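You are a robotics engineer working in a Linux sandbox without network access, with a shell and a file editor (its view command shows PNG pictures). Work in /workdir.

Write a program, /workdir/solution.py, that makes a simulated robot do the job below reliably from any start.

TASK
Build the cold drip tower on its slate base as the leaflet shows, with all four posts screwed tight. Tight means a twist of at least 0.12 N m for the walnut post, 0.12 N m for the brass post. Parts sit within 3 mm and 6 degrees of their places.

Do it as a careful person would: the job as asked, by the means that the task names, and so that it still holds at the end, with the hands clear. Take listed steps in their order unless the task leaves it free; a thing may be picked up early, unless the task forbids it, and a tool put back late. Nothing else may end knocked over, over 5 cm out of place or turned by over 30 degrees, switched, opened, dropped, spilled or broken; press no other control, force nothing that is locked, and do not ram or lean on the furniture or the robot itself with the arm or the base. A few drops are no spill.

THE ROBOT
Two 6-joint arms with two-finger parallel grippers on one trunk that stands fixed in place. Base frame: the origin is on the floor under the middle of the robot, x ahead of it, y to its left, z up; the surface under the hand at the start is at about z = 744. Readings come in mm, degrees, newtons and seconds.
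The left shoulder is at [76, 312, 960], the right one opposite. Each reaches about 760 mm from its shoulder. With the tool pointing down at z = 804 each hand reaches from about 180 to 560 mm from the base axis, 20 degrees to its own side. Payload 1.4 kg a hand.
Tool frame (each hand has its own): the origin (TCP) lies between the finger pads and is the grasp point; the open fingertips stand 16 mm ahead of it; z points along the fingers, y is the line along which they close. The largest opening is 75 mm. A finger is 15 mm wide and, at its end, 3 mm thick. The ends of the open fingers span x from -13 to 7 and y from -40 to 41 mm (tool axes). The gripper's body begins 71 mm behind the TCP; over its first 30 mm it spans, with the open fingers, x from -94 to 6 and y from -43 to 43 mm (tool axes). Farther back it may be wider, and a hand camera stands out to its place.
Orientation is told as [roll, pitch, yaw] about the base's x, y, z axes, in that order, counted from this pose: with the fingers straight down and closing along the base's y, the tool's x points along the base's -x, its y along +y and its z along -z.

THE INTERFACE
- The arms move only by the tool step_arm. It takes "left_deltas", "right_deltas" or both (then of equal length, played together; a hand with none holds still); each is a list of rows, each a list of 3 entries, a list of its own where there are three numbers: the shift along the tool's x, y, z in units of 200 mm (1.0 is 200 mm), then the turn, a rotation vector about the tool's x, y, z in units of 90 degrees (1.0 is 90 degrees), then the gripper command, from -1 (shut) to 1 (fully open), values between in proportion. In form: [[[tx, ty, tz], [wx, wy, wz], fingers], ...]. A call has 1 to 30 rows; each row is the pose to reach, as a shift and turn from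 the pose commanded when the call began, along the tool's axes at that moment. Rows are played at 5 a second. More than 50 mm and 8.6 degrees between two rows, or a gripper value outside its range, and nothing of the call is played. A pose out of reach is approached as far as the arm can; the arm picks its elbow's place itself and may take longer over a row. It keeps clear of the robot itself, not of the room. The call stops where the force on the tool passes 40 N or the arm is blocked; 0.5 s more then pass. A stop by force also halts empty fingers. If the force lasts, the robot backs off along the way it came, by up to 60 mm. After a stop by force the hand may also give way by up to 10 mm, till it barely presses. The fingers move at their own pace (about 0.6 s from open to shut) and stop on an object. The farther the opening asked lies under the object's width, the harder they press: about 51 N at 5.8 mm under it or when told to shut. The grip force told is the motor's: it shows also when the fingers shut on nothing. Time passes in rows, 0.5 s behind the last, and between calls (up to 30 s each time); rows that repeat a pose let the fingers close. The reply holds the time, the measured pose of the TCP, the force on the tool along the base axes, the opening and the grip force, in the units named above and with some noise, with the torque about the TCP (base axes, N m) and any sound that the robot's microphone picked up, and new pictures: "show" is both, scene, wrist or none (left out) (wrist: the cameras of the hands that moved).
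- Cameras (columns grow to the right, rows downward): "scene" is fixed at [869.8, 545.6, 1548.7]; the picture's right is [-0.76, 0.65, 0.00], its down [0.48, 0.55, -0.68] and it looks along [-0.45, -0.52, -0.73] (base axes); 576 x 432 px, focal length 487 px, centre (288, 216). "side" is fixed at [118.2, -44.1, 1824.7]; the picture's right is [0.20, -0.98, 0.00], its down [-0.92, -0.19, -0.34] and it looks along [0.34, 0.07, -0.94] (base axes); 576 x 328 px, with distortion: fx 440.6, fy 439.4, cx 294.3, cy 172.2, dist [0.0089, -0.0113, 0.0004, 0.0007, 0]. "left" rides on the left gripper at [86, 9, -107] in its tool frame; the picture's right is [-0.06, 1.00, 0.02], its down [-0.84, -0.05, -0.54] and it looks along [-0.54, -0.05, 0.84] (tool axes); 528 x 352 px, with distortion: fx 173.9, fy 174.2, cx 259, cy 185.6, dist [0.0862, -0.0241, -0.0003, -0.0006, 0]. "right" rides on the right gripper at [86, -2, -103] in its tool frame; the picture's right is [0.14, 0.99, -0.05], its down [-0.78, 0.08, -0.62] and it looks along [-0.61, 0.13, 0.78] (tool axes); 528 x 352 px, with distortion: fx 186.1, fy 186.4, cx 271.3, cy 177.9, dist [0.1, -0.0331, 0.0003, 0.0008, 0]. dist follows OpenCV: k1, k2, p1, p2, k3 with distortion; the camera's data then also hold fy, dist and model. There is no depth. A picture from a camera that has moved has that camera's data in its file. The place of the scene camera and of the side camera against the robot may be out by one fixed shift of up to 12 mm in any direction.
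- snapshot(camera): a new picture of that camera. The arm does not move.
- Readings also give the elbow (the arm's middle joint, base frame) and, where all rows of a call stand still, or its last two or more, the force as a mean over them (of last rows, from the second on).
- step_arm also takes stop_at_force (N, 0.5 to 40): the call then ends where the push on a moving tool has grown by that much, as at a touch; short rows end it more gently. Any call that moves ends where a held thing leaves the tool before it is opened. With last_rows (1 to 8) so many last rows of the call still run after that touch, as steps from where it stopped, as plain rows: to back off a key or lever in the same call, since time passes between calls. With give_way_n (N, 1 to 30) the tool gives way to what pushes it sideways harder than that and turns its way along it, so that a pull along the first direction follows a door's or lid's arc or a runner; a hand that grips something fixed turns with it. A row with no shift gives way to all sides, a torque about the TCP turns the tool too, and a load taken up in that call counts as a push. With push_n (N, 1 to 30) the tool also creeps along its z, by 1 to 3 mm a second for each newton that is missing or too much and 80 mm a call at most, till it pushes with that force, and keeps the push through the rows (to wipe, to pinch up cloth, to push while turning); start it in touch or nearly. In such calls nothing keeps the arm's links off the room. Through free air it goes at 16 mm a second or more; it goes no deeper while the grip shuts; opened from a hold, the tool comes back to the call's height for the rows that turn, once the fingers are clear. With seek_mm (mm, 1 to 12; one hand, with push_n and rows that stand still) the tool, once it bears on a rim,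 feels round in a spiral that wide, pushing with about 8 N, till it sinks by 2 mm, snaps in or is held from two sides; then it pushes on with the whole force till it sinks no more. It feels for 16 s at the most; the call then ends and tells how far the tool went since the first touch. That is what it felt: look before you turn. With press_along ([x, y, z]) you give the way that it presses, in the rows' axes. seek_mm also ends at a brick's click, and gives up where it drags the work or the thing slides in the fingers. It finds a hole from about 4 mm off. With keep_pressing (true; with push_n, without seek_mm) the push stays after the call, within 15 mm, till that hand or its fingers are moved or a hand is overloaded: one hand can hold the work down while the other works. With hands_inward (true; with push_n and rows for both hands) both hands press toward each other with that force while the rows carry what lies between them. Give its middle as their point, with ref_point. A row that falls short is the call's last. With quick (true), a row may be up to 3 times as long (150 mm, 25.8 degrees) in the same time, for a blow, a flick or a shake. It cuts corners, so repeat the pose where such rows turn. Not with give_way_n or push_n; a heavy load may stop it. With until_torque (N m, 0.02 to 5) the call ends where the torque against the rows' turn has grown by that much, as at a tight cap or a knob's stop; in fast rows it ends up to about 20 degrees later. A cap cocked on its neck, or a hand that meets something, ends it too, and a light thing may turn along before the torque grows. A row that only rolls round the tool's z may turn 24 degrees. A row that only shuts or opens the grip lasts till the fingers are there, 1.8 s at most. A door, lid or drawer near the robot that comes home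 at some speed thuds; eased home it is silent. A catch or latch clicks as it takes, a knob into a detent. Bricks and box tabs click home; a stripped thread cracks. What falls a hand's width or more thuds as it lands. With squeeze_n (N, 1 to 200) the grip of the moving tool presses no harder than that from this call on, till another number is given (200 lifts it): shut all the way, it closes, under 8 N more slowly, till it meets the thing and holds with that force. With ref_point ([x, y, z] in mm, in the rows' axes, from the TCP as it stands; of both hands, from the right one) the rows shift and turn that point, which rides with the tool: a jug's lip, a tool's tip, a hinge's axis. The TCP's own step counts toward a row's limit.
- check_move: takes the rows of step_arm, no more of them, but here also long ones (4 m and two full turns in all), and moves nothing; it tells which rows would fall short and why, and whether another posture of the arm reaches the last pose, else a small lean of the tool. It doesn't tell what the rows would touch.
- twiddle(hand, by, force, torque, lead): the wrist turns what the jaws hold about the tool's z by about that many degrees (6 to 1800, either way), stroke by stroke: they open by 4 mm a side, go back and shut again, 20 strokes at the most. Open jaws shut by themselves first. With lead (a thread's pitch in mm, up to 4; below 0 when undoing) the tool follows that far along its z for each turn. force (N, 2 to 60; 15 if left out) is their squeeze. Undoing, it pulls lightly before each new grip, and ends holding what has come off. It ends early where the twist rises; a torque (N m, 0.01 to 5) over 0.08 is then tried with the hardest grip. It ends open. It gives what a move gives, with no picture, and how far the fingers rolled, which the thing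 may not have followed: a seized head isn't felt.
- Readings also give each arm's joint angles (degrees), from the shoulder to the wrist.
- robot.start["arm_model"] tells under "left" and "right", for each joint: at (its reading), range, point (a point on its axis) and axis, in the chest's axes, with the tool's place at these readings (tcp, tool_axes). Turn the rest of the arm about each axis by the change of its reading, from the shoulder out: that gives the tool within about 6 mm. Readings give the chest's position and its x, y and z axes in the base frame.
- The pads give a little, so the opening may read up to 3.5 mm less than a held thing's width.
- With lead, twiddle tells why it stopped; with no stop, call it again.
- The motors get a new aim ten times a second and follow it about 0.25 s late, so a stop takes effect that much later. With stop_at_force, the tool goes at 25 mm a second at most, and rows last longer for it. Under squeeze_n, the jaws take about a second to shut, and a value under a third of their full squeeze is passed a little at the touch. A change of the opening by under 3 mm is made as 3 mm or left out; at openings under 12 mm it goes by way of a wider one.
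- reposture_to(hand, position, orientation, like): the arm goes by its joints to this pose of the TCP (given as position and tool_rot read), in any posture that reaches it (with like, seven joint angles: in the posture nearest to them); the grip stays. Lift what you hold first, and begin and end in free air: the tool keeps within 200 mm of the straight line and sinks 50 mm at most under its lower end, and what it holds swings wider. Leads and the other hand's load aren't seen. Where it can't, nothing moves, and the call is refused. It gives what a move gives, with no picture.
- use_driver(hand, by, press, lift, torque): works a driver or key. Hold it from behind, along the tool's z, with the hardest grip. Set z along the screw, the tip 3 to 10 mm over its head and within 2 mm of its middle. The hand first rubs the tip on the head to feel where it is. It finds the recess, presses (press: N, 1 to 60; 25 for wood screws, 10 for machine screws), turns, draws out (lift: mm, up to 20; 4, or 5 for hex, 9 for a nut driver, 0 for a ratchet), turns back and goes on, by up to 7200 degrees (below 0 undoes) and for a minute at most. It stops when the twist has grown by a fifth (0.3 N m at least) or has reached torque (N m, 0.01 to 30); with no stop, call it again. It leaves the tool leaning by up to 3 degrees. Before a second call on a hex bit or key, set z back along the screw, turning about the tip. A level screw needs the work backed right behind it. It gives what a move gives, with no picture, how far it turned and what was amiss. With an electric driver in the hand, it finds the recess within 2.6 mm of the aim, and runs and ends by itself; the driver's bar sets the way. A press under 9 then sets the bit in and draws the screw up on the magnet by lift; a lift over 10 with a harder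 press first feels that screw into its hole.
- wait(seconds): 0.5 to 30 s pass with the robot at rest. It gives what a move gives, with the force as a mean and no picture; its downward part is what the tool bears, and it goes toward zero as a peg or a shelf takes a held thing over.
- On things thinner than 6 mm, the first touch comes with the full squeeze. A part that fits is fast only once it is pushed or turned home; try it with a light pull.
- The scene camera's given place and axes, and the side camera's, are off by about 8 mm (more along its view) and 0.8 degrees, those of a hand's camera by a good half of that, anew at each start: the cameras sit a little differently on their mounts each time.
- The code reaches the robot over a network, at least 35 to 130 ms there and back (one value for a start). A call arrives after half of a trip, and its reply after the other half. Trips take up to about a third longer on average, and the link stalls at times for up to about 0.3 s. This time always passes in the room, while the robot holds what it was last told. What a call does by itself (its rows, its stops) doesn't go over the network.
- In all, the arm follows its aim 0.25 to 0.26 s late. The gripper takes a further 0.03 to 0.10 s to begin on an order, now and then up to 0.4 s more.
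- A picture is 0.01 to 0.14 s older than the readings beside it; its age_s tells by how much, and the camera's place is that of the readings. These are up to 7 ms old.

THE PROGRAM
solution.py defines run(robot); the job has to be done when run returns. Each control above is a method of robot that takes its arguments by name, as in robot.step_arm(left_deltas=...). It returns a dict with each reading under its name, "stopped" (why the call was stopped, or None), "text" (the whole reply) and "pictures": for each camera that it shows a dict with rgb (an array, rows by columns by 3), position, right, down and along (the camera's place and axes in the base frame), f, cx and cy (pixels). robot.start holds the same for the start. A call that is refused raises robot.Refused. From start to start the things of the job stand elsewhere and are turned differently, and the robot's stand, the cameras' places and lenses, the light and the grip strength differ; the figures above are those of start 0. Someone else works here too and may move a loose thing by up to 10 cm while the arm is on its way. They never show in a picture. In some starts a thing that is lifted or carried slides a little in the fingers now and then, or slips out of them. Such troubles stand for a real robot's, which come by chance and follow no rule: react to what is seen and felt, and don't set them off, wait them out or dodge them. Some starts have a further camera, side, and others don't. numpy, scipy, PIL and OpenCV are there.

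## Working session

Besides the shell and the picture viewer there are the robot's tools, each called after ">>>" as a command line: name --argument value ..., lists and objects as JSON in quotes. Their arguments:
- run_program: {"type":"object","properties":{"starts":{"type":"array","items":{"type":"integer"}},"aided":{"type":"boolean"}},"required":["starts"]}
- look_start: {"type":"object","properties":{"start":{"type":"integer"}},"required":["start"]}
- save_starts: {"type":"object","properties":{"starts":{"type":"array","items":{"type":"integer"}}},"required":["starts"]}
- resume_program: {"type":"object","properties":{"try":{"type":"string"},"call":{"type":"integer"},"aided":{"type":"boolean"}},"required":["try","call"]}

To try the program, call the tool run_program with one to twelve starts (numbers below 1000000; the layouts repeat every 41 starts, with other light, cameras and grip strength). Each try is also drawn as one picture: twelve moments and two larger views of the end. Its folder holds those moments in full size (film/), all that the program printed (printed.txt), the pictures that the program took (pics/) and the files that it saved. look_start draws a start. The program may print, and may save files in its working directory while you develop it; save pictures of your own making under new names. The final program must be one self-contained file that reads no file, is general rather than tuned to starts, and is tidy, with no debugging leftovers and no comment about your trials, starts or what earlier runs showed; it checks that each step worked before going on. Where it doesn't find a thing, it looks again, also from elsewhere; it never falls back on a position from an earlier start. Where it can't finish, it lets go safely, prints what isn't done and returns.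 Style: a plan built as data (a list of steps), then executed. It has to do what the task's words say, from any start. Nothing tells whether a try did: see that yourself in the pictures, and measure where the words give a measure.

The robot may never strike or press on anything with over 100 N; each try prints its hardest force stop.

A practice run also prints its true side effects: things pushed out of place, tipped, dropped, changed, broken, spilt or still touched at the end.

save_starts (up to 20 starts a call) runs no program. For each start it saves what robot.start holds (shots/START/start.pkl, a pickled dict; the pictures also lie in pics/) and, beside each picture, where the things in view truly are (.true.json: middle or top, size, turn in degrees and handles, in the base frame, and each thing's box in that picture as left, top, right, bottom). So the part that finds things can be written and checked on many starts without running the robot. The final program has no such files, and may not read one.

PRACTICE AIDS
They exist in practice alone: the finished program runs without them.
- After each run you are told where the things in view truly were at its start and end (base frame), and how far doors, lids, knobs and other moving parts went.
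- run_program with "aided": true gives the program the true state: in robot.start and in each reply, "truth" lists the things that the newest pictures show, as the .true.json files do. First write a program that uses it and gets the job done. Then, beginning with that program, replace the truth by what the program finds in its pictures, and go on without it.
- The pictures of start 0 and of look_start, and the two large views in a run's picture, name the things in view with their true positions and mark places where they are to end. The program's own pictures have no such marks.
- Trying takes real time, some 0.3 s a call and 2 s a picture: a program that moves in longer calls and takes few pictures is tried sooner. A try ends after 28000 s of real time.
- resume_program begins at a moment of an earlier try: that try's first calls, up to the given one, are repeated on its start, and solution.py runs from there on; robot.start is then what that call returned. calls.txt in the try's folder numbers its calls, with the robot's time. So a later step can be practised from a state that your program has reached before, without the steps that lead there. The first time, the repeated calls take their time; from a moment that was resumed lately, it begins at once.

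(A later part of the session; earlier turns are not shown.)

```bash
cd /workdir && ls && wc -l src/*.py && ls runs | tail -20 && df -h . && free -m
```

```text
dev
pics
runs
shots
solution.py
src
start0
tmp
   202 src/a_geometry.py
   317 src/b_shapes.py
   593 src/c_vision.py
   384 src/d_finding.py
   188 src/e_motion.py
   296 src/f_planning.py
    37 src/g_plan.py
   161 src/h_looking.py
   367 src/i_building.py
  2545 total
018_start4
018_start5
018_start6
018_start7
018_start8
018_start9
019_start3
020_start101
020_start103
020_start104
020_start108
020_start43
020_start52
020_start69
020_start81
020_start85
020_start87
020_start94
020_start98
off
Filesystem      Size  Used Avail Use% Mounted on
/dev/vda        252G  7.8G   74G  10% /
               total        used        free      shared  buff/cache   available
Mem:            3984         370        2856          13         997        3614
Swap:              0           0           0
```

```bash
cd /workdir && cat src/d_finding.py
```

```text
# ----------------------------------------------------------------- finding

CELL = 4.0
AREA_LOW, AREA_HIGH = np.array([120.0, -680.0]), np.array([760.0, 680.0])
AREA = np.stack(np.meshgrid(*map(np.arange, AREA_LOW, AREA_HIGH, (CELL, CELL)), indexing="ij"), axis=-1)
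DIRECTIONS = 12
LEAST_SCORE, SURE_SCORE = 0.2, 0.38
FOUND_SPREAD = (2, 2, 2, 3, 3, 2)


def at_height(spots, z):
    return np.concatenate([spots, np.full(spots.shape[:-1] + (1,), z)], axis=-1)


def on_map(raster, points):
    index = np.clip(np.rint((points[..., :2] - AREA_LOW) / CELL), 0, np.array(raster.shape) - 1).astype(int)
    return raster[index[..., 0], index[..., 1]]


def in_batches(function, rows):
    return np.concatenate([function(batch) for batch in np.array_split(rows, len(rows) // 1500 + 1)])


def tint(rgb):
    level = np.log(np.maximum(rgb, 0) + 8)
    return np.stack([level.mean(axis=-1), level[..., 0] - level[..., 1], level[..., 1] - level[..., 2]], axis=-1)


def table_grey(views, height):
    """The tint of the bare table in one camera's views."""
    spots = at_height(AREA[30:-20:3, 50:-40:3], height)
    tints = []
    for view in views:
        pixels, seen = view.sees(spots)
        tints.append(tint(view.lookup(view.smooth, pixels[seen])))
    tints = np.concatenate(tints)
    warmth = tints[:, 1] + tints[:, 2]
    cool = tints[warmth < np.percentile(warmth, 15) + 0.12]
    return np.r_[np.percentile(cool[:, 0], 60), np.median(cool[:, 1:], axis=0)]


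def triangulate(matches):
    points = []
    for first, second, a, b in matches:
        a, b, line = rotated(first.pose, a), rotated(second.pose, b), second.eye - first.eye
        normal = np.cross(a, b)
        depth = np.sum(np.cross(line, b) * normal, axis=1) / norm(normal) ** 2
        good = (norm(normal) > 0.25) & (np.abs(unit(normal) @ line) < 2) & (depth > 150)
        points.append((first.eye + a * depth[:, None])[good])
    return np.concatenate(points)


def edge_maps(view):
    """The edges' strength and direction, and at half size their spread-out strength for each direction."""
    image = cv2.GaussianBlur(view.smooth, (0, 0), 0.6)
    dx, dy = cv2.Sobel(image, -1, 1, 0) / 8, cv2.Sobel(image, -1, 0, 1) / 8
    xx, xy, yy = (dx * dx).sum(axis=2), (dx * dy).sum(axis=2), (dy * dy).sum(axis=2)
    size, angle = np.sqrt(xx + yy), np.arctan2(2 * xy, xx - yy) / 2
    strength = size ** 2 / (size ** 2 + 8) * np.sqrt(size / (cv2.dilate(size, np.ones((7, 7), np.uint8)) + 1e-6))
    disc = cv2.getStructuringElement(cv2.MORPH_ELLIPSE, (5, 5))
    spread = [cv2.dilate(strength * cv2.pow(np.cos(angle - np.float32(k * np.pi / DIRECTIONS)), 10), disc)[::2, ::2]
              for k in range(DIRECTIONS)]
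    return np.float16(np.dstack([strength, angle])), np.uint8(255 * np.array(spread))


class Finder:
    """Searches a set of views for parts, by their colours and outlines."""

    SAMPLES = 48

    def __init__(self, world, views):
        self.world, self.views = world, views
        self.maps = {view: edge_maps(view) for view in views}
        self.rasters, self.outlines = {}, {}
        self.random = np.random.default_rng(0)
        for view in views:
            world.aim(view)

    @staticmethod
    def nearness(view, points):
        return 1 / (1 + (norm(points - view.eye) / (view.focus[0] + 200)) ** 6)

    def raster(self, colour, height):
        """For each cell of the table's area, how well the views agree on this colour at this height."""
        level = round(height / CELL)
        if (colour, level) not in self.rasters:
            spots = at_height(AREA, level * CELL).reshape(-1, 3)
            spread, *shades = np.array(COLOURS[colour], np.float32)
            votes, total = np.zeros((2, len(spots)), np.float32)
            for view in self.views:
                weights = self.nearness(view, spots)
                cells = np.flatnonzero(weights > 0.08)
                pixels, seen = view.sees(spots[cells])
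                cells, tints = cells[seen], tint(view.lookup(view.smooth, pixels[seen])) - self.world.greys[view.hand]
                misses = [np.square((tints - shade) / spread).sum(axis=1) for shade in shades]
                votes[cells] += weights[cells] * np.exp(-0.2 * np.min(misses, axis=0))
                total[cells] += weights[cells]
            self.rasters[colour, level] = np.float16(votes / (total + 0.1)).reshape(AREA.shape[:2])
        return self.rasters[colour, level]

    def colour_scores(self, shape, poses):
        scores = np.ones(len(poses))
        for colour, spots in shape.paint:
            points = placed(poses, spots * self.world.scale)
            levels, found = np.rint(points[..., 2] / CELL), np.zeros(points.shape[:2])
            for level in np.unique(levels):
                found[levels == level] = on_map(self.raster(colour, level * CELL), points[levels == level])
            scores *= found.mean(axis=1) ** (1 / len(shape.paint))
        return scores

    def _outline(self, shape, way):
        """An even choice of a shape's edge points and tangents, as seen from one direction."""
        if (shape, way) not in self.outlines:
            eye = unit(np.array(way, float)) * 320
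            samples, seen = shape.outline(eye[None])
            point, tangent, first, second = np.moveaxis(samples[seen], 1, 0)
            across = np.cross(tangent, unit(eye - point))
            border = np.sum(across * first, axis=1) * np.sum(across * second, axis=1) > 0
            share = np.cumsum(norm(across) * np.where(border, 1, 0.4))
            chosen = np.searchsorted(share, (np.arange(self.SAMPLES) + 0.5) / self.SAMPLES * share[-1])
            self.outlines[shape, way] = np.r_[point[chosen], (point + 0.5 * tangent)[chosen]]
        return self.outlines[shape, way]

    def _strengths(self, view, pixels, across, spread):
        sharp, wide = self.maps[view]
        if spread:
            column, row = np.moveaxis(np.rint(pixels / 2).astype(int), -1, 0)
            return wide[np.rint(across * DIRECTIONS / 180).astype(int) % DIRECTIONS, row, column] / 255
        found = view.lookup(sharp, pixels)
        return found[..., 0] * np.cos(found[..., 1] - across * RAD) ** 10

    def edge_scores(self, shape, poses, spread):
        votes, total = np.zeros((2, len(poses)))
        middles = placed(poses, EZ * shape.height / 2)
        for view in self.views:
            weights = self.nearness(view, middles)
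            near = np.flatnonzero((weights > 0.12) & view.project(middles)[1])
            if len(near) == 0:
                continue
            eyes = np.einsum("nij,ni->nj", poses[near, :3, :3], view.eye - poses[near, :3, 3])
            ways = np.rint(unit(eyes) * 7).astype(int)
            _, first, index = np.unique(ways @ (400, 20, 1), return_index=True, return_inverse=True)
            outlines = np.array([self._outline(shape, tuple(way)) for way in ways[first].tolist()])
            pixels, seen = view.sees(placed(poses[near], outlines[index] * self.world.scale))
            seen, across = seen[:, :self.SAMPLES], heading(pixels[:, self.SAMPLES:] - pixels[:, :self.SAMPLES]) + 90
            strengths = self._strengths(view, pixels[:, :self.SAMPLES] * seen[..., None], across, spread)
            votes[near] += weights[near] * np.mean(strengths * seen, axis=1)
            total[near] += weights[near] * seen.mean(axis=1)
        return votes / (total + 0.15)

    def _climb(self, shape, poses, freedom):
        """Improve each pose by ever smaller random twists about the part's middle."""
        middle = shift(EZ * shape.height * self.world.scale / 2)
        rests, count = poses[:, 2, :3], len(poses)
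        for size, spread in ((1, 1), (1, 1), (0.6, 1), (0.6, 0), (0.4, 0), (0.3, 0), (0.2, 0), (0.12, 0)):
            twists = self.random.normal(size=(count, 40, 6)) * freedom * size
            twists[:, 0] = 0
            tried = twisted((poses @ middle)[:, None], twists) @ inverse(middle)
            scores = self.edge_scores(shape, tried.reshape(-1, 4, 4), spread).reshape(count, -1)
            scores -= 0.05 * norm(tried[..., 2, :3] - rests[:, None])
            poses = tried[np.arange(count), scores.argmax(axis=1)]
        return poses, scores.max(axis=1)

    def _apart(self, shape, poses, others):
        """Which poses keep the part out of the other things."""
        scale = self.world.scale
        spots = np.concatenate([spots for _, spots in shape.paint] + [[EZ * shape.height / 2]])
        points, apart = placed(poses, spots * scale), np.ones(len(poses), bool)
        for thing in others:
            local = placed(inverse(self.world.pose_of(thing)), points) / scale
            extent = np.abs(thing.shape.edges[:, 0, :2]).max(axis=0)
            inside = (np.all(np.abs(local[..., :2]) < extent, axis=-1) & (norm(local[..., :2]) < thing.shape.radius)
                      & (local[..., 2] > -12) & (local[..., 2] < (thing.shape.height + 6 if thing.shape.round else 16)))
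            apart &= inside.mean(axis=1) < 0.25
        return apart

    def search(self, shape, attitude, levels, others, where=None):
        """The best (score, pose) pairs of a shape resting in this attitude on one of the levels."""
        lying = is_lying(attitude)
        turns = turn(EZ, np.arange(0, 360, 20) if lying else [0] if shape.round else np.arange(0, 180, 6))
        coarse = 1 if shape.round and shape.radius < 20 else 2
        spots = AREA[::coarse, ::coarse].reshape(-1, 2)
        if self.world.top is not None:
            spots = spots[on_map(self.world.top, spots) > -CELL]
        if self.world.clutter is not None:
            spots = spots[self.world.clutter.query(at_height(spots, self.world.table + 30))[0] > 36]
        if where is not None:
            spots = spots[norm(spots - where[:2]) < 170]
        poses, scores, most = np.zeros((0, 4, 4)), np.zeros(0), 15000 if len(turns) == 1 else 4000
        for level, turning in product(levels, turns):
            tried = shift(at_height(spots, level)) @ turning @ attitude
            found = in_batches(lambda batch: self.colour_scores(shape, batch), tried)
            likely = np.flatnonzero(found > (scores[-1] if len(scores) == most else 0.2))
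            likely = likely[in_batches(lambda batch: self._apart(shape, batch, others), tried[likely])]
            poses, scores = np.r_[poses, tried[likely]], np.r_[scores, found[likely]]
            order = np.argsort(-scores)[:most]
            poses, scores = poses[order], scores[order]
        if len(poses) == 0:
            return []
        poses = poses[scores > 0.5 * scores[0]]
        scores = in_batches(lambda batch: self.edge_scores(shape, batch, 1), poses) * np.sqrt(scores[:len(poses)])
        marks = placed(poses, np.array([(0, 0, 0), (0, 0, min(shape.height, 30))])).reshape(-1, 6)
        peaks = []
        while len(peaks) < 10 and scores.max() > 0:
            peaks.append(scores.argmax())
            scores[norm(marks - marks[peaks[-1]]) < 11] = 0
        tilt = min(6, 250 / shape.radius) * (lying or 20 < shape.radius < 100)
        freedom = (2.5, 2.5, 1.5, tilt, tilt, 6 * lying if shape.round else 2)
        poses, scores = self._climb(shape, poses[peaks], np.array(freedom))
        scores *= np.sqrt(self.colour_scores(shape, poses)) * self._apart(shape, poses, others)
        return [(scores[k], poses[k]) for k in np.argsort(-scores)]

    def grope(self, thing, spread, axes):
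        """Move a thing to where its outline fits best, within a wide spread about its believed pose."""
        carrier = self.world.carrier(thing, self.views[0].postures)
        transfer = twist_transfer(axes[:3, 3], np.zeros(3))
        for size, blurred in ((1, 1), (0.5, 1), (0.25, 1), (0.12, 0), (0.06, 0)):
            twists = np.r_[np.zeros((1, 6)), self.random.normal(size=(int(200 + 1500 * size), 6))] * spread * size
            tried = twisted(thing.pose, twists @ transfer.T)
            thing.pose = tried[self.edge_scores(thing.shape, carrier @ tried, blurred).argmax()]

    def find(self, shape, least_score, where=None):
        """The pose of the likeliest part of this shape that the world does not hold yet."""
        world = self.world
        others = [t for t in world.things if not t.holder and (t.shape is BOARD) == (shape is BOARD)]
        others += [t for t in world.phantoms if t.shape is shape]
        levels = [world.table] + [world.table + BOARD.height * world.scale] * (shape is not BOARD)
        if where is not None and norm(where[:2] - world.base.pose[:2, 3]) < 150:
            levels += [world.pose_of(t)[2, 3] + 2 * t.shape.box[2] * world.scale
                       for t in others if not t.shape.round and (t.parent or t is world.base)]
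        found = self.search(shape, np.eye(4), levels, others, where)
        if shape.height > 2.2 * shape.radius and not (found and found[0][0] > SURE_SCORE):
            found += self.search(shape, lying_attitude(shape, world.scale), levels, others, where)
        score, pose = max(found, key=lambda pair: pair[0], default=(0, None))
        return pose if score > least_score else None

    def table_top(self):
        """Rasters of the distance to the table's edge, and to the nearest spot that is not bare table."""
        bare = (self.raster("table", self.world.table) > 0.4).astype(np.uint8)
        bare = cv2.morphologyEx(bare, cv2.MORPH_OPEN, np.ones((5, 5), np.uint8))
        patch = max(cv2.findContours(bare, cv2.RETR_EXTERNAL, cv2.CHAIN_APPROX_SIMPLE)[0], key=cv2.contourArea)
        corners = [(placed(t.pose, t.shape.edges[:, 0] * self.world.scale)[:, :2] - AREA_LOW)[:, ::-1] / CELL
                   for t in self.world.things]
        hull = cv2.convexHull(np.concatenate([patch[:, 0]] + corners).astype(np.int32))
        top = cv2.fillConvexPoly(np.zeros_like(bare), hull, 1)
        inside, beyond, free = (CELL * cv2.distanceTransform(mask, cv2.DIST_L2, 3) for mask in (top, 1 - top, bare * top))
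        return inside - beyond, free


def lying_attitude(shape, scale):
    return shift(EZ * 0.95 * shape.radius * scale) @ turn(EY, 90) @ shift(-EZ * shape.height * scale / 2)


def find_base(finder, rough_height):
    """Locate the base, and with it the table's height and the size of the parts."""
    world, found = finder.world, []
    for world.scale in (0.94, 1.0, 1.06):
        found += [(score, world.scale, pose)
                  for score, pose in finder.search(BASE, np.eye(4), rough_height + np.arange(-28, 5, 8), [])]
    score, world.scale, pose = max(found, key=lambda entry: entry[0], default=(0, 1.0, None))
    if score < SURE_SCORE:
        raise Failed("the slate base was not found")
    world.base = world.add(BASE, aligned(pose, EZ), (3, 3, 3, 0.05, 0.05, 2))
    Adjustment(world, finder.views).fit_edges([world.base], rounds=3)


def seat_on_supports(world, things):
    """Tell the model that the parts which seem to stand flat on the table or a board do so."""
    adjustment, terms = Adjustment(world, []), []
    for thing in things:
        under = [t for t in world.things if t.shape is BOARD and t is not thing
                 and np.abs(placed(inverse(t.pose), thing.pose[:3, 3]))[:2].max() < BOARD.box[0] * world.scale]
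        support, rise = (under[0], BOARD.height * world.scale) if under else (world.base, 0)
        miss = np.r_[support.pose[2, 3] + rise - thing.pose[2, 3], np.cross(thing.pose[:3, 2], EZ)[:2] / RAD]
        if abs(miss[0]) < 4 and lean(thing.pose) * RAD * thing.shape.radius < 2.5:
            links = np.zeros((3, len(adjustment.gone)))
            links[:, thing.slot] = np.eye(6)[2:5]
            links[0, support.slot.start + 2] = -1
            weights = np.diag(np.array([0.7, 0.1, 0.1]) ** -2)
            terms.append((links, weights, weights @ miss))
    adjustment.apply(adjustment.solve(terms))


def find_parts(finder, shapes, where=None):
    """Add those of the shapes to the world that the views show, the plainest first."""
    world, things, shapes = finder.world, [], sorted(shapes, key=lambda s: (s is SERVER, -s.radius * s.height))
    for least_score in (SURE_SCORE, LEAST_SCORE):
        for shape in list(shapes):
            pose = finder.find(shape, least_score, where)
            if pose is not None:
                things.append(world.add(shape, pose, FOUND_SPREAD))
                shapes.remove(shape)
    Adjustment(world, finder.views).fit_edges(things)
    seat_on_supports(world, things)


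def find_base_again(finder):
    """Locate the base after it has been shifted, with all that stands on it."""
    world, old = finder.world, finder.world.base.pose
    score, pose = (finder.search(BASE, np.eye(4), [world.table], [], old[:3, 3]) + [(0, None)])[0]
    if score < LEAST_SCORE:
        raise Failed("the slate base was not found")
    turned = (heading(pose[:, 0]) - heading(old[:, 0]) + 90) % 180 - 90
    world.base.pose = twisted(old, np.r_[(pose - old)[:2, 3], 0, 0, 0, turned])
    world.loosen(world.base.slot, 6 * LOOSE_DRIFT)
    Adjustment(world, finder.views).fit_edges([world.base], rounds=3)


def shown_shares(sightings, leniency=0.15):
    """For each thing that the views should show, how much of its expected outline they do show.

    The share exceeds that in the worst view by no more than the leniency.
    """
    shares = {}
    for thing, found in sightings.items():
        weights, supports = np.array([s.trust.sum() for s in found]), np.array([s.support for s in found])
        if weights.sum() > 6:
            shares[thing] = np.min(supports[weights > 12] + leniency, initial=weights @ supports / weights.sum())
    return shares


def unsettle(world, views, thing):
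    """Allow that a thing has slid in the fingers or in its seat, or has been pushed along the table."""
    if thing.holder or thing.seat:
        axes = shift(-thing.pose[:3, 3]) if thing.holder else np.eye(4)
        spread = np.array((6, 0.5, 6, 1, 10, 1) if thing.holder else (4, 4, 6, 6, 6, 2))
        Finder(world, views).grope(thing, spread, axes)
        world.loosen(thing.slot, spread / 3, axes)
    else:
        world.loosen((world.base if thing.parent else thing).slot, 7 * LOOSE_DRIFT)


def track(world, views, things, wanted, least_share):
    """Fit the things to the views; returns the shown shares.

    Where wanted things are missed, the fit is tried with more doubt about the arms, then about those things.
    """
    world.drift(things, views[0].postures)
    steady = [t for t in things if not t.holder and not t.seat]
    adjustment = Adjustment(world, views)
    first = shown_shares(adjustment.fit_edges(things, steady))
    missed = [t for t in wanted if first.get(t, 1) < least_share + (0.25 if t.holder else 0.1)]
    if not missed:
        return first
    for doubt, moved in ((2.5, []), (0.5, missed)):
        adjustment.undo()
        for slot in world.quirk_slots.values():
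            world.loosen(slot, doubt * QUIRK_SPREAD)
        for thing in moved:
            unsettle(world, views, thing)
        shares = shown_shares(Adjustment(world, views).fit_edges(things, [t for t in steady if t not in moved], rounds=3))
        if sum(shares.get(t, 0) - max(first[t] + 0.08, least_share) for t in missed) > 0:
            return shares
    adjustment.undo()
    Adjustment(world, views).fit_edges([t for t in things if first.get(t, 1) >= least_share], steady)
    return first


def find_clutter(world, points):
    """Those feature points that crowd above the table and belong to no part, such as the leaflet's."""
    points = points[(points[:, 2] > world.table + 25) & (points[:, 0] > 200)]
    for thing in world.things:
        points = points[thing.shape.distance(placed(inverse(thing.pose), points) / world.scale) > 30]
    points = np.unique(np.rint(points / 8), axis=0) * 8
    return cKDTree(points[cKDTree(points).query_ball_point(points, 30, return_length=True) > 8])


def survey(world, views, shapes):
    """Calibrate arms and cameras on the first views, and find everything on the table."""
    for hand in SIDE:
        fit_mount(world, [view for view in views if view.hand == hand])
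    matches = match_features(world, views)
    Adjustment(world, views).fit_features(matches)
    points = triangulate(matches)
    rough_height = np.percentile(points[(np.abs(points[:, :2] - (400, 0)) < (200, 420)).all(axis=1), 2], 20)
    for hand in SIDE:
        world.greys[hand] = table_grey([view for view in views if view.hand == hand], rough_height - BOARD.height)
    finder = Finder(world, views)
    find_base(finder, rough_height)
    find_parts(finder, [BOARD, BOARD])
    world.top, world.bare = finder.table_top()
    find_parts(finder, shapes + [HOLDER])
    world.pegs = np.array([t.pose[:2, 3] for t in world.things if t.shape in (WALNUT_POST, BRASS_POST, FINIAL)])
    world.clutter = find_clutter(world, points)
```

```bash
cd /workdir && cat src/g_plan.py src/h_looking.py
```

```text
# -------------------------------------------------------------------- plan

@dataclass(frozen=True)
class Step:
    """Put a part on earlier ones, at x and z in their frames; the other figures are those of a Seat."""
    name: str
    shape: Shape
    on: list
    x: float
    z: float
    entry: float
    clear: float = 0.0
    drop: float = 0.0
    snug: bool = False
    screwed: bool = False


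PLAN = [
    Step("cork coaster", COASTER, ["base"], 0, BASE_TOP, 3.5, drop=4),
    Step("first walnut post", WALNUT_POST, ["base"], WALNUT_X, BASE_TOP, 11, drop=4, screwed=True),
    Step("second walnut post", WALNUT_POST, ["base"], -WALNUT_X, BASE_TOP, 11, drop=4, screwed=True),
    Step("glass server", SERVER, ["cork coaster"], 0, COASTER.height, 0),
    Step("long deck", LONG_DECK, ["first walnut post", "second walnut post"], 0, WALNUT_TOP, 10.5),
    Step("first brass post", BRASS_POST, ["long deck"], BRASS_X, DECK_TOP, 11, drop=4, screwed=True),
    Step("second brass post", BRASS_POST, ["long deck"], -BRASS_X, DECK_TOP, 11, drop=4, screwed=True),
    Step("lower seat ring", RING, ["long deck"], 0, DECK_TOP - 7.8, 7.8, drop=5),
    Step("amber glass", AMBER_GLASS, ["lower seat ring"], 0, RING.height - 14, 14),
    Step("white filter", FILTER, ["amber glass"], 0, GLASS_FLOOR, AMBER_GLASS.height - GLASS_FLOOR, snug=True),
    Step("drip spreader", SPREADER, ["amber glass"], 0, AMBER_GLASS.height - 5.6, 5.6, drop=3),
    Step("short deck", SHORT_DECK, ["first brass post", "second brass post"], 0, BRASS_TOP, 23),
    Step("upper seat ring", RING, ["short deck"], 0, DECK_TOP - 7.8, 7.8, drop=5),
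    Step("blue glass", BLUE_GLASS, ["upper seat ring"], 0, RING.height - 14, 14),
    Step("drip nozzle", NOZZLE, ["blue glass"], 0, GLASS_FLOOR - 26, 26, BLUE_GLASS.height - GLASS_FLOOR + 26, drop=17),
    Step("walnut cover", COVER, ["blue glass"], 0, BLUE_GLASS.height - 6, 6),
    Step("first finial", FINIAL, ["first brass post"], 0, BRASS_TOP + DECK_TOP, 11, drop=3),
    Step("second finial", FINIAL, ["second brass post"], 0, BRASS_TOP + DECK_TOP, 11, drop=3),
]
# ----------------------------------------------------------------- looking

# Places in free air from which the left hand surveys the table: x, y, z, azimuth and tilt.
LOOKOUTS = [(270, 440, 945, 0, 0), (400, 450, 940, -20, 5), (490, 400, 940, -60, 10), (480, 260, 940, 0, 20),
            (520, 330, 940, 60, 15), (370, 250, 940, 40, 0), (260, 250, 940, 0, -5), (260, 60, 940, -10, 0),
            (380, 60, 940, -70, 0), (470, 100, 940, 40, 10), (520, 60, 1000, -30, 45), (450, 150, 1080, -50, 40)]
REST = (260, 460, 1000, 30, 0)
LEAST_SHARE, GONE_SHARE = 0.5, 0.3
NEAR = 140.0


def lookout(hand, x, y, z, azimuth, tilt):
    return tool_pose((x, y * SIDE[hand], z), azimuth * SIDE[hand], tilt)


class Watcher:
    """Brings the hand cameras to where they see something, and keeps the world model true."""

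    def __init__(self, world, arms, planner):
        self.world, self.arms, self.planner = world, arms, planner
        self.least_share = LEAST_SHARE
        self.forgotten, self.doubted = [], []

    def route(self, hand, pose):
        return self.planner.route(hand, backward(self.world.stands[hand], pose))

    def go(self, hand, pose):
        corners = self.route(hand, pose) or self.route(hand, pose)
        if not corners:
            raise Failed(f"no free way was found for the {hand} arm")
        self.arms.travel(hand, corners)

    def park(self, hand):
        rest = lookout(hand, *REST)
        if norm(twist_between(self.arms.tool(hand), rest)) > 45:
            self.go(hand, rest)
        if self.arms.openings[hand] < FULL_OPENING and hand in self.free_hands():
            self.arms.grip(hand, FULL_OPENING)

    def free_hands(self):
        return [hand for hand in SIDE if all(thing.holder != hand for thing in self.world.things)]

    def middle(self, thing):
        return placed(self.world.pose_of(thing, self.arms.postures), EZ * thing.shape.height * self.world.scale / 2)

    def survey(self, shapes):
        views = []
        for hand in sorted(SIDE, key=lambda hand: -self.arms.tool(hand)[2, 3]):
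            tool = self.arms.tool(hand)
            self.arms.glide(hand, raised(tool, max(0, 960 - tool[2, 3])), lookout(hand, *REST), step=30)
        for hand, place in product(SIDE, LOOKOUTS + [REST]):
            with suppress(Failed):
                self.arms.glide(hand, lookout(hand, *place), step=35)
            views.append(self.arms.look(hand))
        survey(self.world, views, shapes)
        self.world.covariance *= 4

    def watch(self, hand, target, eyes, steepness, lowest=75, other_way=()):
        """Bring a camera to see the target, clear of the other hand's way; returns whether that was possible."""
        other = OTHER[hand]
        joints = [self.arms.joints(other)] + [backward(self.world.stands[other], pose) for pose in other_way]
        other_arm = self.planner.balls_at(other, np.array(joints)).reshape(-1, 4)
        for _ in range(3):
            viewpoint = self.planner.viewpoint(hand, target, other_arm, eyes, steepness, lowest)
            corners = viewpoint is not None and self.planner.route(hand, viewpoint)
            if corners:
                self.arms.travel(hand, corners)
                return True
        return False

    def observe(self, hands, wanted):
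        """Take pictures and fit the wanted things and their neighbours; returns the shown shares."""
        things = [t for t in self.world.things if t in wanted
                  or norm((self.middle(t) - self.middle(wanted[0]))[:2]) < NEAR + t.shape.radius]
        return track(self.world, [self.arms.look(hand) for hand in hands], things, wanted, self.least_share)

    def expect(self, hands, wanted):
        """The same, but the wanted things have to be there; returns the least of their shares."""
        shares = self.observe(hands, wanted)
        for thing in wanted:
            if shares.get(thing, 1) < self.least_share - (0.15 if thing.holder or thing.parent else 0):
                raise Missed(thing)
        return min(shares.get(thing, 1) for thing in wanted)

    def examine(self, thing):
        """Look afresh at a thing that has been put on another, from two sides at once."""
        self.world.loosen(thing.slot, (1.5, 1.5, 2, 2, 2, 1))
        hands = []
        for hand in self.free_hands():
            eyes = [(self.arms.tool(side) @ self.world.mounts[side])[:3, 3] for side in SIDE]
            if self.watch(hand, self.middle(thing), eyes, 20):
                hands.append(hand)
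        self.expect(hands or self.free_hands(), [thing, thing.parent])

    def look_around(self, where):
        views, target = [], np.r_[where[:2], self.world.table + 30]
        for hand in self.free_hands():
            if where[1] * SIDE[hand] > -200 or len(self.free_hands()) == 1:
                for steepness in (75, 45, 60, 45):
                    if self.watch(hand, target, [view.eye for view in views], steepness, lowest=170):
                        views.append(self.arms.look(hand))
                self.park(hand)
        return views

    def look_everywhere(self):
        views = []
        for hand in self.free_hands():
            for place in LOOKOUTS + self.planner.random.uniform(-1, 1, (len(LOOKOUTS), 5)) * (30, 60, 10, 30, 5):
                joints = backward(self.world.stands[hand], lookout(hand, *place))
                if (self.planner.room(hand, joints) > 3
                        and self.planner.clearance(hand, joints, self.planner.tool_balls(hand)) > 1.5 * TRAVEL_GAP):
                    self.go(hand, lookout(hand, *place))
                    views.append(self.arms.look(hand))
            self.park(hand)
        return views

    def forget(self, thing):
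        """Take a thing out of the world; a place that has misled twice is passed over from then on."""
        self.world.things.remove(thing)
        ghost = Thing(thing.shape, self.world.pose_of(thing, self.arms.postures), thing.slot)
        if any(t.shape is ghost.shape and norm((t.pose - ghost.pose)[:3, 3]) < 12 for t in self.forgotten):
            self.world.phantoms.append(ghost)
        self.forgotten.append(ghost)

    def seek(self, shapes, where=None):
        """Look for parts around a place, or all over the table."""
        for hand in self.free_hands():
            self.park(hand)
        views = self.look_everywhere() if where is None else self.look_around(where)
        if views and shapes == [BASE]:
            find_base_again(Finder(self.world, views))
        elif views:
            standing = [t for t in self.world.things if not t.holder]
            Adjustment(self.world, views).fit_edges(standing, standing)
            find_parts(Finder(self.world, views), shapes, where)

    def inspect(self, thing, hand, eyes, loose):
        """Whether a part is where it is believed to be; it and its loose neighbours are sought anew if not."""
        where, shares = self.middle(thing), {}
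        for other in loose:
            self.world.loosen(other.slot, (0.7, 0.7, 0.3, 0.1, 0.1, 0.3))
        for looker, steepness in ((hand, 45), (hand, 70), (OTHER[hand], 45)):
            self.park(OTHER[looker])
            if self.watch(looker, where, eyes, steepness, lowest=100):
                shares = self.observe([looker], [thing])
                eyes = [self.arms.views[looker].eye]
            if shares.get(thing, 0) >= self.least_share:
                break
        there = shares.get(thing, 0) >= self.least_share
        gone = [t for t in loose
                if (not there if t is thing else shares.get(t, 1) < GONE_SHARE and t not in self.doubted)]
        for other in gone:
            self.forget(other)
        if gone:
            known = list(self.world.things)
            self.seek([other.shape for other in gone], where)
            found = [t.shape for t in self.world.things if t not in known]
            kept = [t for t in gone if t is not thing and t.shape not in found]
            self.world.things += kept
            self.doubted += kept
        return there
```

```bash
cd /workdir && cat src/i_building.py
```

```text
# ---------------------------------------------------------------- building

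ATTEMPTS = 9
FEELING = [1.0, 1.8, 1.4, 2.4, 1.8, 3.0]
HOVER = 8.0
MOST_LOAD = 36.0
CLEAR_SHARE = 0.56
MOST_TURNS = 7
LIGHT_SQUEEZE, FIRM_SQUEEZE = 17, 42
TIGHT_TWIST = 0.16


class Builder:
    """Carries out the steps of the plan."""

    def __init__(self, robot):
        self.world = World(robot.start)
        self.arms = Arms(robot, self.world)
        self.planner = Planner(self.world, self.arms)
        self.watcher = Watcher(self.world, self.arms, self.planner)
        self.built = {}
        self.grasp = None

    def begin(self):
        self.watcher.survey([step.shape for step in PLAN])
        self.built["base"] = base = self.world.base
        if base.pose[0, 0] < 0:
            base.pose = base.pose @ turn(EZ, 180)

    def carry_out(self, step):
        """Do one step; each failure is followed by a fresh and somewhat different attempt."""
        failures = []
        for _ in range(ATTEMPTS):
            self.planner.whim = min(len(failures), 4)
            self.watcher.least_share = LEAST_SHARE - 0.03 * min(len(failures), 5)
            try:
                if failures:
                    self.recover(failures)
                if step.name not in self.built:
                    self.bring(step)
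                if step.name in self.built:
                    if step.screwed:
                        self.screw(step)
                    return
            except Failed as failure:
                failures.append(failure)
        raise failures[-1] if failures else Failed(f"no hand can bring the {step.name} to its place")

    def seat_of(self, step):
        """The step's seat; where no fit guides the part, it lies halfway from its support's middle to the tower's."""
        scale, supports = self.world.scale, [self.built[name] for name in step.on]
        place = np.array([step.x, 0, step.z]) * scale
        if not step.entry:
            place[:2] += inverse(supports[0].pose)[:2, 3] / 2
        return Seat(supports, shift(place), step.entry * scale, step.clear * scale, step.drop, step.snug, leeway=1.2)

    def loose(self):
        return [t for t in self.world.things if t.shape in GRIPS and t not in self.built.values()]

    def misfit(self, thing, seat):
        """How far a thing is beside and above a seat, and by what angle it is askew."""
        pose = inverse(self.world.goal(seat)) @ self.world.pose_of(thing, self.arms.postures)
        offset = rotated(self.world.goal(seat), pose[:3, 3])
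        turned = 0 if thing.shape.round else abs((heading(pose[:, 0]) + 90) % 180 - 90)
        return norm(offset[:2]), offset[2], max(lean(pose), turned)

    def is_seated(self, thing, seat, proud=0.0):
        beside, above, askew = self.misfit(thing, seat)
        return beside < (3.2 if seat.entry else 2) and -6 < above < max(2.5, 0.12 * seat.entry) + proud and askew < 4.5

    def bring(self, step):
        """Carry the step's part to its seat, or to a resting place on the way."""
        seat = self.seat_of(step)
        spares = [self.seat_of(later) for later in PLAN[PLAN.index(step) + 1:][:1] if later.shape is step.shape]
        grasp = self.grasp or self.choose(step.shape, seat, spares)
        thing, proud = grasp.thing, step.drop if step.screwed else 0
        if not self.grasp and not self.is_seated(thing, seat, proud):
            self.pick(grasp)
        if self.grasp:
            self.put(thing, grasp.seat)
        final = grasp.seat.supports == seat.supports and norm((grasp.seat.pose - seat.pose)[:3, 3]) < 5
        if final and not self.is_seated(thing, seat, proud):
            self.watcher.examine(thing)
        if self.is_seated(thing, seat, proud):
            self.built[step.name] = thing
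            self.attach(thing, seat, proud, (0.8, 0.8, 0.6 + proud / 4, 0.2, 0.2, 0.4))
        elif final:
            raise Failed(f"the {step.name} does not sit in its place")

    def choose(self, shape, seat, spares):
        """A grasp of a loose part of this shape that has just been seen from nearby."""
        for _ in range(4):
            things = [t for t in self.loose() if t.shape is shape]
            if not things:
                self.watcher.seek([shape])
                if all(t.shape is not shape for t in self.loose()):
                    self.world.phantoms = []
                    break
                continue
            grasp = max((self.planner.grasp(t, seat, spares) for t in things),
                        key=lambda grasp: grasp.merit + 100 * bool(grasp.thing.seat))
            eye = (self.world.pose_of(grasp.thing) @ grasp.way[0] @ self.world.mounts[grasp.hand])[:3, 3]
            if self.watcher.inspect(grasp.thing, grasp.hand, [eye], self.loose()):
                return self.planner.grasp(grasp.thing, seat, spares)
        raise Failed(f"the {shape.name} was not found")

    def pick(self, grasp):
        world, arms, thing, hand, grip = self.world, self.arms, grasp.thing, grasp.hand, grasp.grip
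        if not np.isfinite(grasp.merit):
            raise Failed(f"no hand can take the {thing.shape.name} to its place")

        def stance(back=0.0):
            return backed(world.pose_of(thing) @ grasp.way[0], back)

        self.watcher.park(OTHER[hand])
        arms.grip(hand, grip.opening(world.scale, PICK_SPARE))
        self.watcher.go(hand, stance(BACK))
        self.watcher.expect([hand], [thing])
        arms.glide(hand, stance(BACK - 12), stance(16))
        arms.settle(hand, stance(16), learning=0.3)
        self.watcher.expect([hand], [thing])
        arms.glide(hand, stance(10), stance(), step=4)
        for allowed in (1.5, 2.2, 4.5):
            arms.settle(hand, stance())
            if norm((stance() - arms.tool(hand))[:3, 3]) < allowed:
                break
        else:
            raise Failed(f"the fingers did not get round the {thing.shape.name}")
        width = arms.grip(hand, 0, squeeze_n=grip.squeeze)
        if abs(width - grip.width * world.scale) > 4:
            raise Failed(f"the fingers did not close on the {thing.shape.name}")
        miss = twist_between(np.eye(4), inverse(arms.tool(hand)) @ stance()) * (1, 0, 1, 0, 1, 0)
        way, held = world.pose_of(thing) @ grasp.way, twisted(np.eye(4), miss) @ inverse(grasp.way[0])
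        spread = (1.5, 1.2, 1.5, 4, 2, 3) if grip.aside else (1.5, 0.6, 1.5, 1, 2.5, 1)
        world.reset(thing, held, spread, shift(EZ * grip.bite - held[:3, 3]), holder=hand)
        self.grasp = grasp
        arms.glide(hand, *way[1:], step=5)
        self.check_grip()
        self.watcher.expect([hand], [thing])

    def is_gripping(self):
        return self.arms.postures[self.grasp.hand].opening > self.grasp.grip.width * self.world.scale - 5

    def check_grip(self):
        if not self.is_gripping():
            raise Failed(f"the {self.grasp.thing.shape.name} slipped out of the fingers")

    def tool_for(self, thing, near, goal):
        """The tool's pose that brings the held thing to the goal, turned as little as may be from `near`."""
        pose = aligned(near @ thing.pose, goal[:3, 2])
        if not thing.shape.round:
            pose = goal @ turn(EZ, 180 * (pose[:3, 0] @ goal[:3, 0] < 0))
        return shift(goal[:3, 3] - pose[:3, 3]) @ pose @ inverse(thing.pose)

    def watch_way(self, hand, seat, way, eyes=()):
        """Bring the other hand to watch this one's way into a seat; returns whether that was possible."""
        return self.watcher.watch(OTHER[hand], raised(self.world.goal(seat), seat.entry + 8)[:3, 3],
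                                  [(way[-2] @ self.world.mounts[hand])[:3, 3], *eyes], 25,
                                  other_way=[*way, raised(way[0], 15), backed(way[-1], BACK)])

    def arrive(self, hand, seat, way):
        """Bring the hand to the start of its way in, and the other hand to watch; returns those that can see."""
        world, watcher, other = self.world, self.watcher, OTHER[hand]
        start = inverse(world.goal(seat)) @ way[0]
        watching = self.watch_way(hand, seat, way)
        if watching:
            watcher.expect([other], seat.supports)
        if not watching or watcher.route(hand, world.goal(seat) @ start) is None:
            watcher.park(other)
            watching = False
        watcher.go(hand, world.goal(seat) @ start)
        return [hand, other] if watching or self.watch_way(hand, seat, way) else [hand]

    def put(self, thing, seat):
        """Lower the held thing into a seat under the eyes of both cameras, and let go."""
        world, arms, watcher, hand = self.world, self.arms, self.watcher, thing.holder
        way = self.planner.way_in(thing, seat)
        if way is None:
            raise Failed(f"the {thing.shape.name} cannot be put down the way it is held")

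        def tool(height):
            return self.tool_for(thing, way[-1], raised(world.goal(seat), height))

        def look(doubt=0.0):
            self.check_grip()
            world.loosen(thing.slot, doubt * np.array((1.5, 0.2, 1.5, 0.5, 2, 0.5)), shift(-thing.pose[:3, 3]))
            return watcher.expect(hands, [thing] + seat.supports)

        hands = self.arrive(hand, seat, way)
        look(doubt=1)
        if seat.clear:
            way = way @ inverse(way[-1]) @ tool(seat.drop)
            arms.settle(hand, way[0], learning=0.3)
            look()
            arms.glide(hand, *way[1:-2])
        arms.settle(hand, tool(seat.entry + HOVER + 5), learning=0.3)
        unclear = look() < CLEAR_SHARE
        for count, radius in enumerate(FEELING):
            arms.settle(hand, tool(seat.entry + HOVER), learning=0.25)
            if (count in (2, 4) or unclear and not count) and self.watch_way(hand, seat, way, [arms.views[OTHER[hand]].eye]):
                hands = [hand, OTHER[hand]]
                look(doubt=1)
            look()
            if self.misfit(thing, seat)[0] > 2:
                arms.settle(hand, tool(seat.entry + HOVER), learning=0.25)
                look()
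            if seat.entry > seat.drop:
                arms.feel(hand, tool(seat.entry), HOVER, min(6, seat.entry + 1.5), radius)
            else:
                arms.lower(hand, tool(0), seat.entry + HOVER, 1.5)
            load = arms.lower(hand, tool(seat.entry), -2, 8, MOST_LOAD / 2) if seat.snug else 0
            look(doubt=0.4)
            if self.has_entered(thing, seat):
                break
        else:
            raise Failed(f"the {thing.shape.name} did not go into its place")
        for extra in (2, 3, 3, 4, 6, 9):
            above = self.misfit(thing, seat)[1]
            if seat.snug:
                load = arms.lower(hand, tool(above), 0, np.clip(above + extra, 1, 20), np.clip(load, 0, MOST_LOAD))
            elif above < 2 or (above < seat.drop + 1.5 and seat.drop > 3.5):
                break
            else:
                arms.lower(hand, tool(above), 0, min(20, above + extra - seat.drop * (seat.drop > 8)))
            look()
        self.let_go(thing, seat)
        arms.glide(hand, backed(arms.tool(hand), BACK), step=6)
        watcher.expect(hands, [thing])

    def has_entered(self, thing, seat):
        beside, above, askew = self.misfit(thing, seat)
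        above += thing.shape.round * thing.shape.radius * max(0, askew - 3) * RAD
        return (beside < seat.leeway and above < max(2.5, seat.drop + 1)
                or seat.entry > 0 and beside < 4 and above < max(seat.entry - 3, seat.entry / 2))

    def attach(self, thing, seat, height, spread):
        """Note that a thing stands at this height over a seat."""
        parent = seat.supports[0] if len(seat.supports) == 1 else seat.supports[0].parent
        pose = raised(self.world.goal(seat), height)
        self.world.reset(thing, inverse(self.world.pose_of(parent)) @ pose, spread, parent=parent)

    def let_go(self, thing, seat):
        hand, above = thing.holder, self.misfit(thing, seat)[1]
        self.arms.grip(hand, self.planner.widest_opening(thing))
        self.arms.droops[hand], self.grasp = DROOP, None
        self.attach(thing, seat, min(max(above, 0), 6) / 2, np.array((1.2, 1.2, 2, 1.5, 1.5, 1)) / (1 + seat.snug))
        thing.seat = seat

    def screw(self, step):
        """Run a post down in light strokes, each begun with a firm twist, until that twist meets resistance."""
        world, arms, post = self.world, self.arms, self.built[step.name]
        opening = GRIPS[post.shape][0].opening(world.scale, 22)
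        hand, holds = self.planner.sweep(post, opening)

        def stroke():
            return shift(world.pose_of(post)[:3, 3]) @ holds

        def look():
            world.loosen(post.slot, (0, 0, 0.8, 0, 0, 0))
            world.loosen(world.base.slot, 2 * LOOSE_DRIFT)
            self.watcher.expect([hand], [post, post.parent])

        def twist():
            arms.follow(hand, stroke()[[1, 2, 2]])
            return arms.reply[hand + "_torque"][2]

        self.watcher.park(OTHER[hand])
        self.watcher.go(hand, backed(stroke()[0], BACK))
        arms.grip(hand, opening)
        look()
        idle = []
        for _ in range(3):
            arms.glide(hand, stroke()[0])
            idle.append(twist())
        arms.glide(hand, stroke()[0])
        tight, turned = 0, 0
        while tight < 2 and turned < MOST_TURNS * 360:
            look()
            arms.grip(hand, 0, squeeze_n=FIRM_SQUEEZE)
            tight = tight + 1 if twist() - np.mean(idle) > TIGHT_TWIST else 0
            if not tight:
                arms.grip(hand, 0, squeeze_n=LIGHT_SQUEEZE)
                arms.follow(hand, stroke()[3:])
            arms.grip(hand, opening)
            back = stroke()[:2 if tight else -1][::-1]
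            arms.follow(hand, back)
            turned += STROKE_STEP * len(back)
        arms.glide(hand, backed(stroke()[0], BACK))
        look()
        self.watcher.examine(post)
        if tight < 2 or not self.is_seated(post, self.seat_of(step)):
            raise Failed(f"the {step.name} did not come tight")
        self.attach(post, self.seat_of(step), 0, (0.4, 0.4, 0.5, 0.2, 0.2, 0.4))

    def recover(self, failures):
        """Bring the hands into free air after a failure, and look for what has been lost."""
        world, arms, watcher, failure = self.world, self.arms, self.watcher, failures[-1]
        lost = None
        if self.grasp:
            thing, hand, seat = self.grasp.thing, self.grasp.hand, self.grasp.seat
            arms.grip(hand, 0)
            if not self.is_gripping():
                if self.misfit(thing, seat)[0] < 10:
                    self.attach(thing, seat, 0, (3, 3, 3, 4, 4, 2))
                    thing.seat = seat
                else:
                    lost = thing.shape, watcher.middle(thing)
                    world.things.remove(thing)
                arms.droops[hand], self.grasp = DROOP, None
        for hand in SIDE:
            self.withdraw(hand)
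        if lost:
            watcher.seek([lost[0]], lost[1])
        elif isinstance(failure, Missed) and failure.thing in self.built.values():
            if self.grasp:
                watcher.park(self.grasp.hand)
            watcher.seek([BASE], world.base.pose[:3, 3])
        elif self.grasp and len(failures) % 2 == 0:
            self.set_down()

    def withdraw(self, hand):
        arms, planner = self.arms, self.planner
        empty = hand in self.watcher.free_hands()
        if empty and arms.openings[hand] == 0:
            arms.grip(hand, min(FULL_OPENING, arms.postures[hand].opening + RELEASE_SPARE))
        if planner.clearance(hand, arms.joints(hand), planner.tool_balls(hand)) < 8:
            poses = backed(arms.tool(hand), np.linspace(BACK, 8, 7)) if empty else raised(arms.tool(hand), np.linspace(LIFT, 5, 5))
            poses = poses[planner.room(hand, backward(self.world.stands[hand], poses)) > 1]
            if len(poses):
                arms.glide(hand, poses[0], step=6)

    def set_down(self):
        """Put the held thing on any free place."""
        thing = self.grasp.thing
        for lying in (False, True):
            for seat in self.planner.resting_places(thing, lying):
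                if self.planner.way_in(thing, seat) is not None:
                    self.grasp.seat = seat
                    return self.put(thing, seat)
        raise Failed(f"no place was found to set the {thing.shape.name} down")

    def finish(self):
        """Leave the hands empty and clear of the work."""
        for _ in range(3):
            try:
                for hand in SIDE:
                    self.withdraw(hand)
                if self.grasp and self.is_gripping():
                    self.set_down()
                for hand in SIDE:
                    self.watcher.park(hand)
                return
            except Failed as failure:
                print(f"While clearing the hands: {failure}.")


def run(robot):
    builder, steps = Builder(robot), list(PLAN)
    try:
        builder.begin()
        while steps:
            builder.carry_out(steps[0])
            steps.pop(0)
    except Failed as failure:
        print(f"Stopped, because {failure}. Not done: {', '.join(step.name for step in steps)}.")
    if builder.built:
        builder.finish()
```

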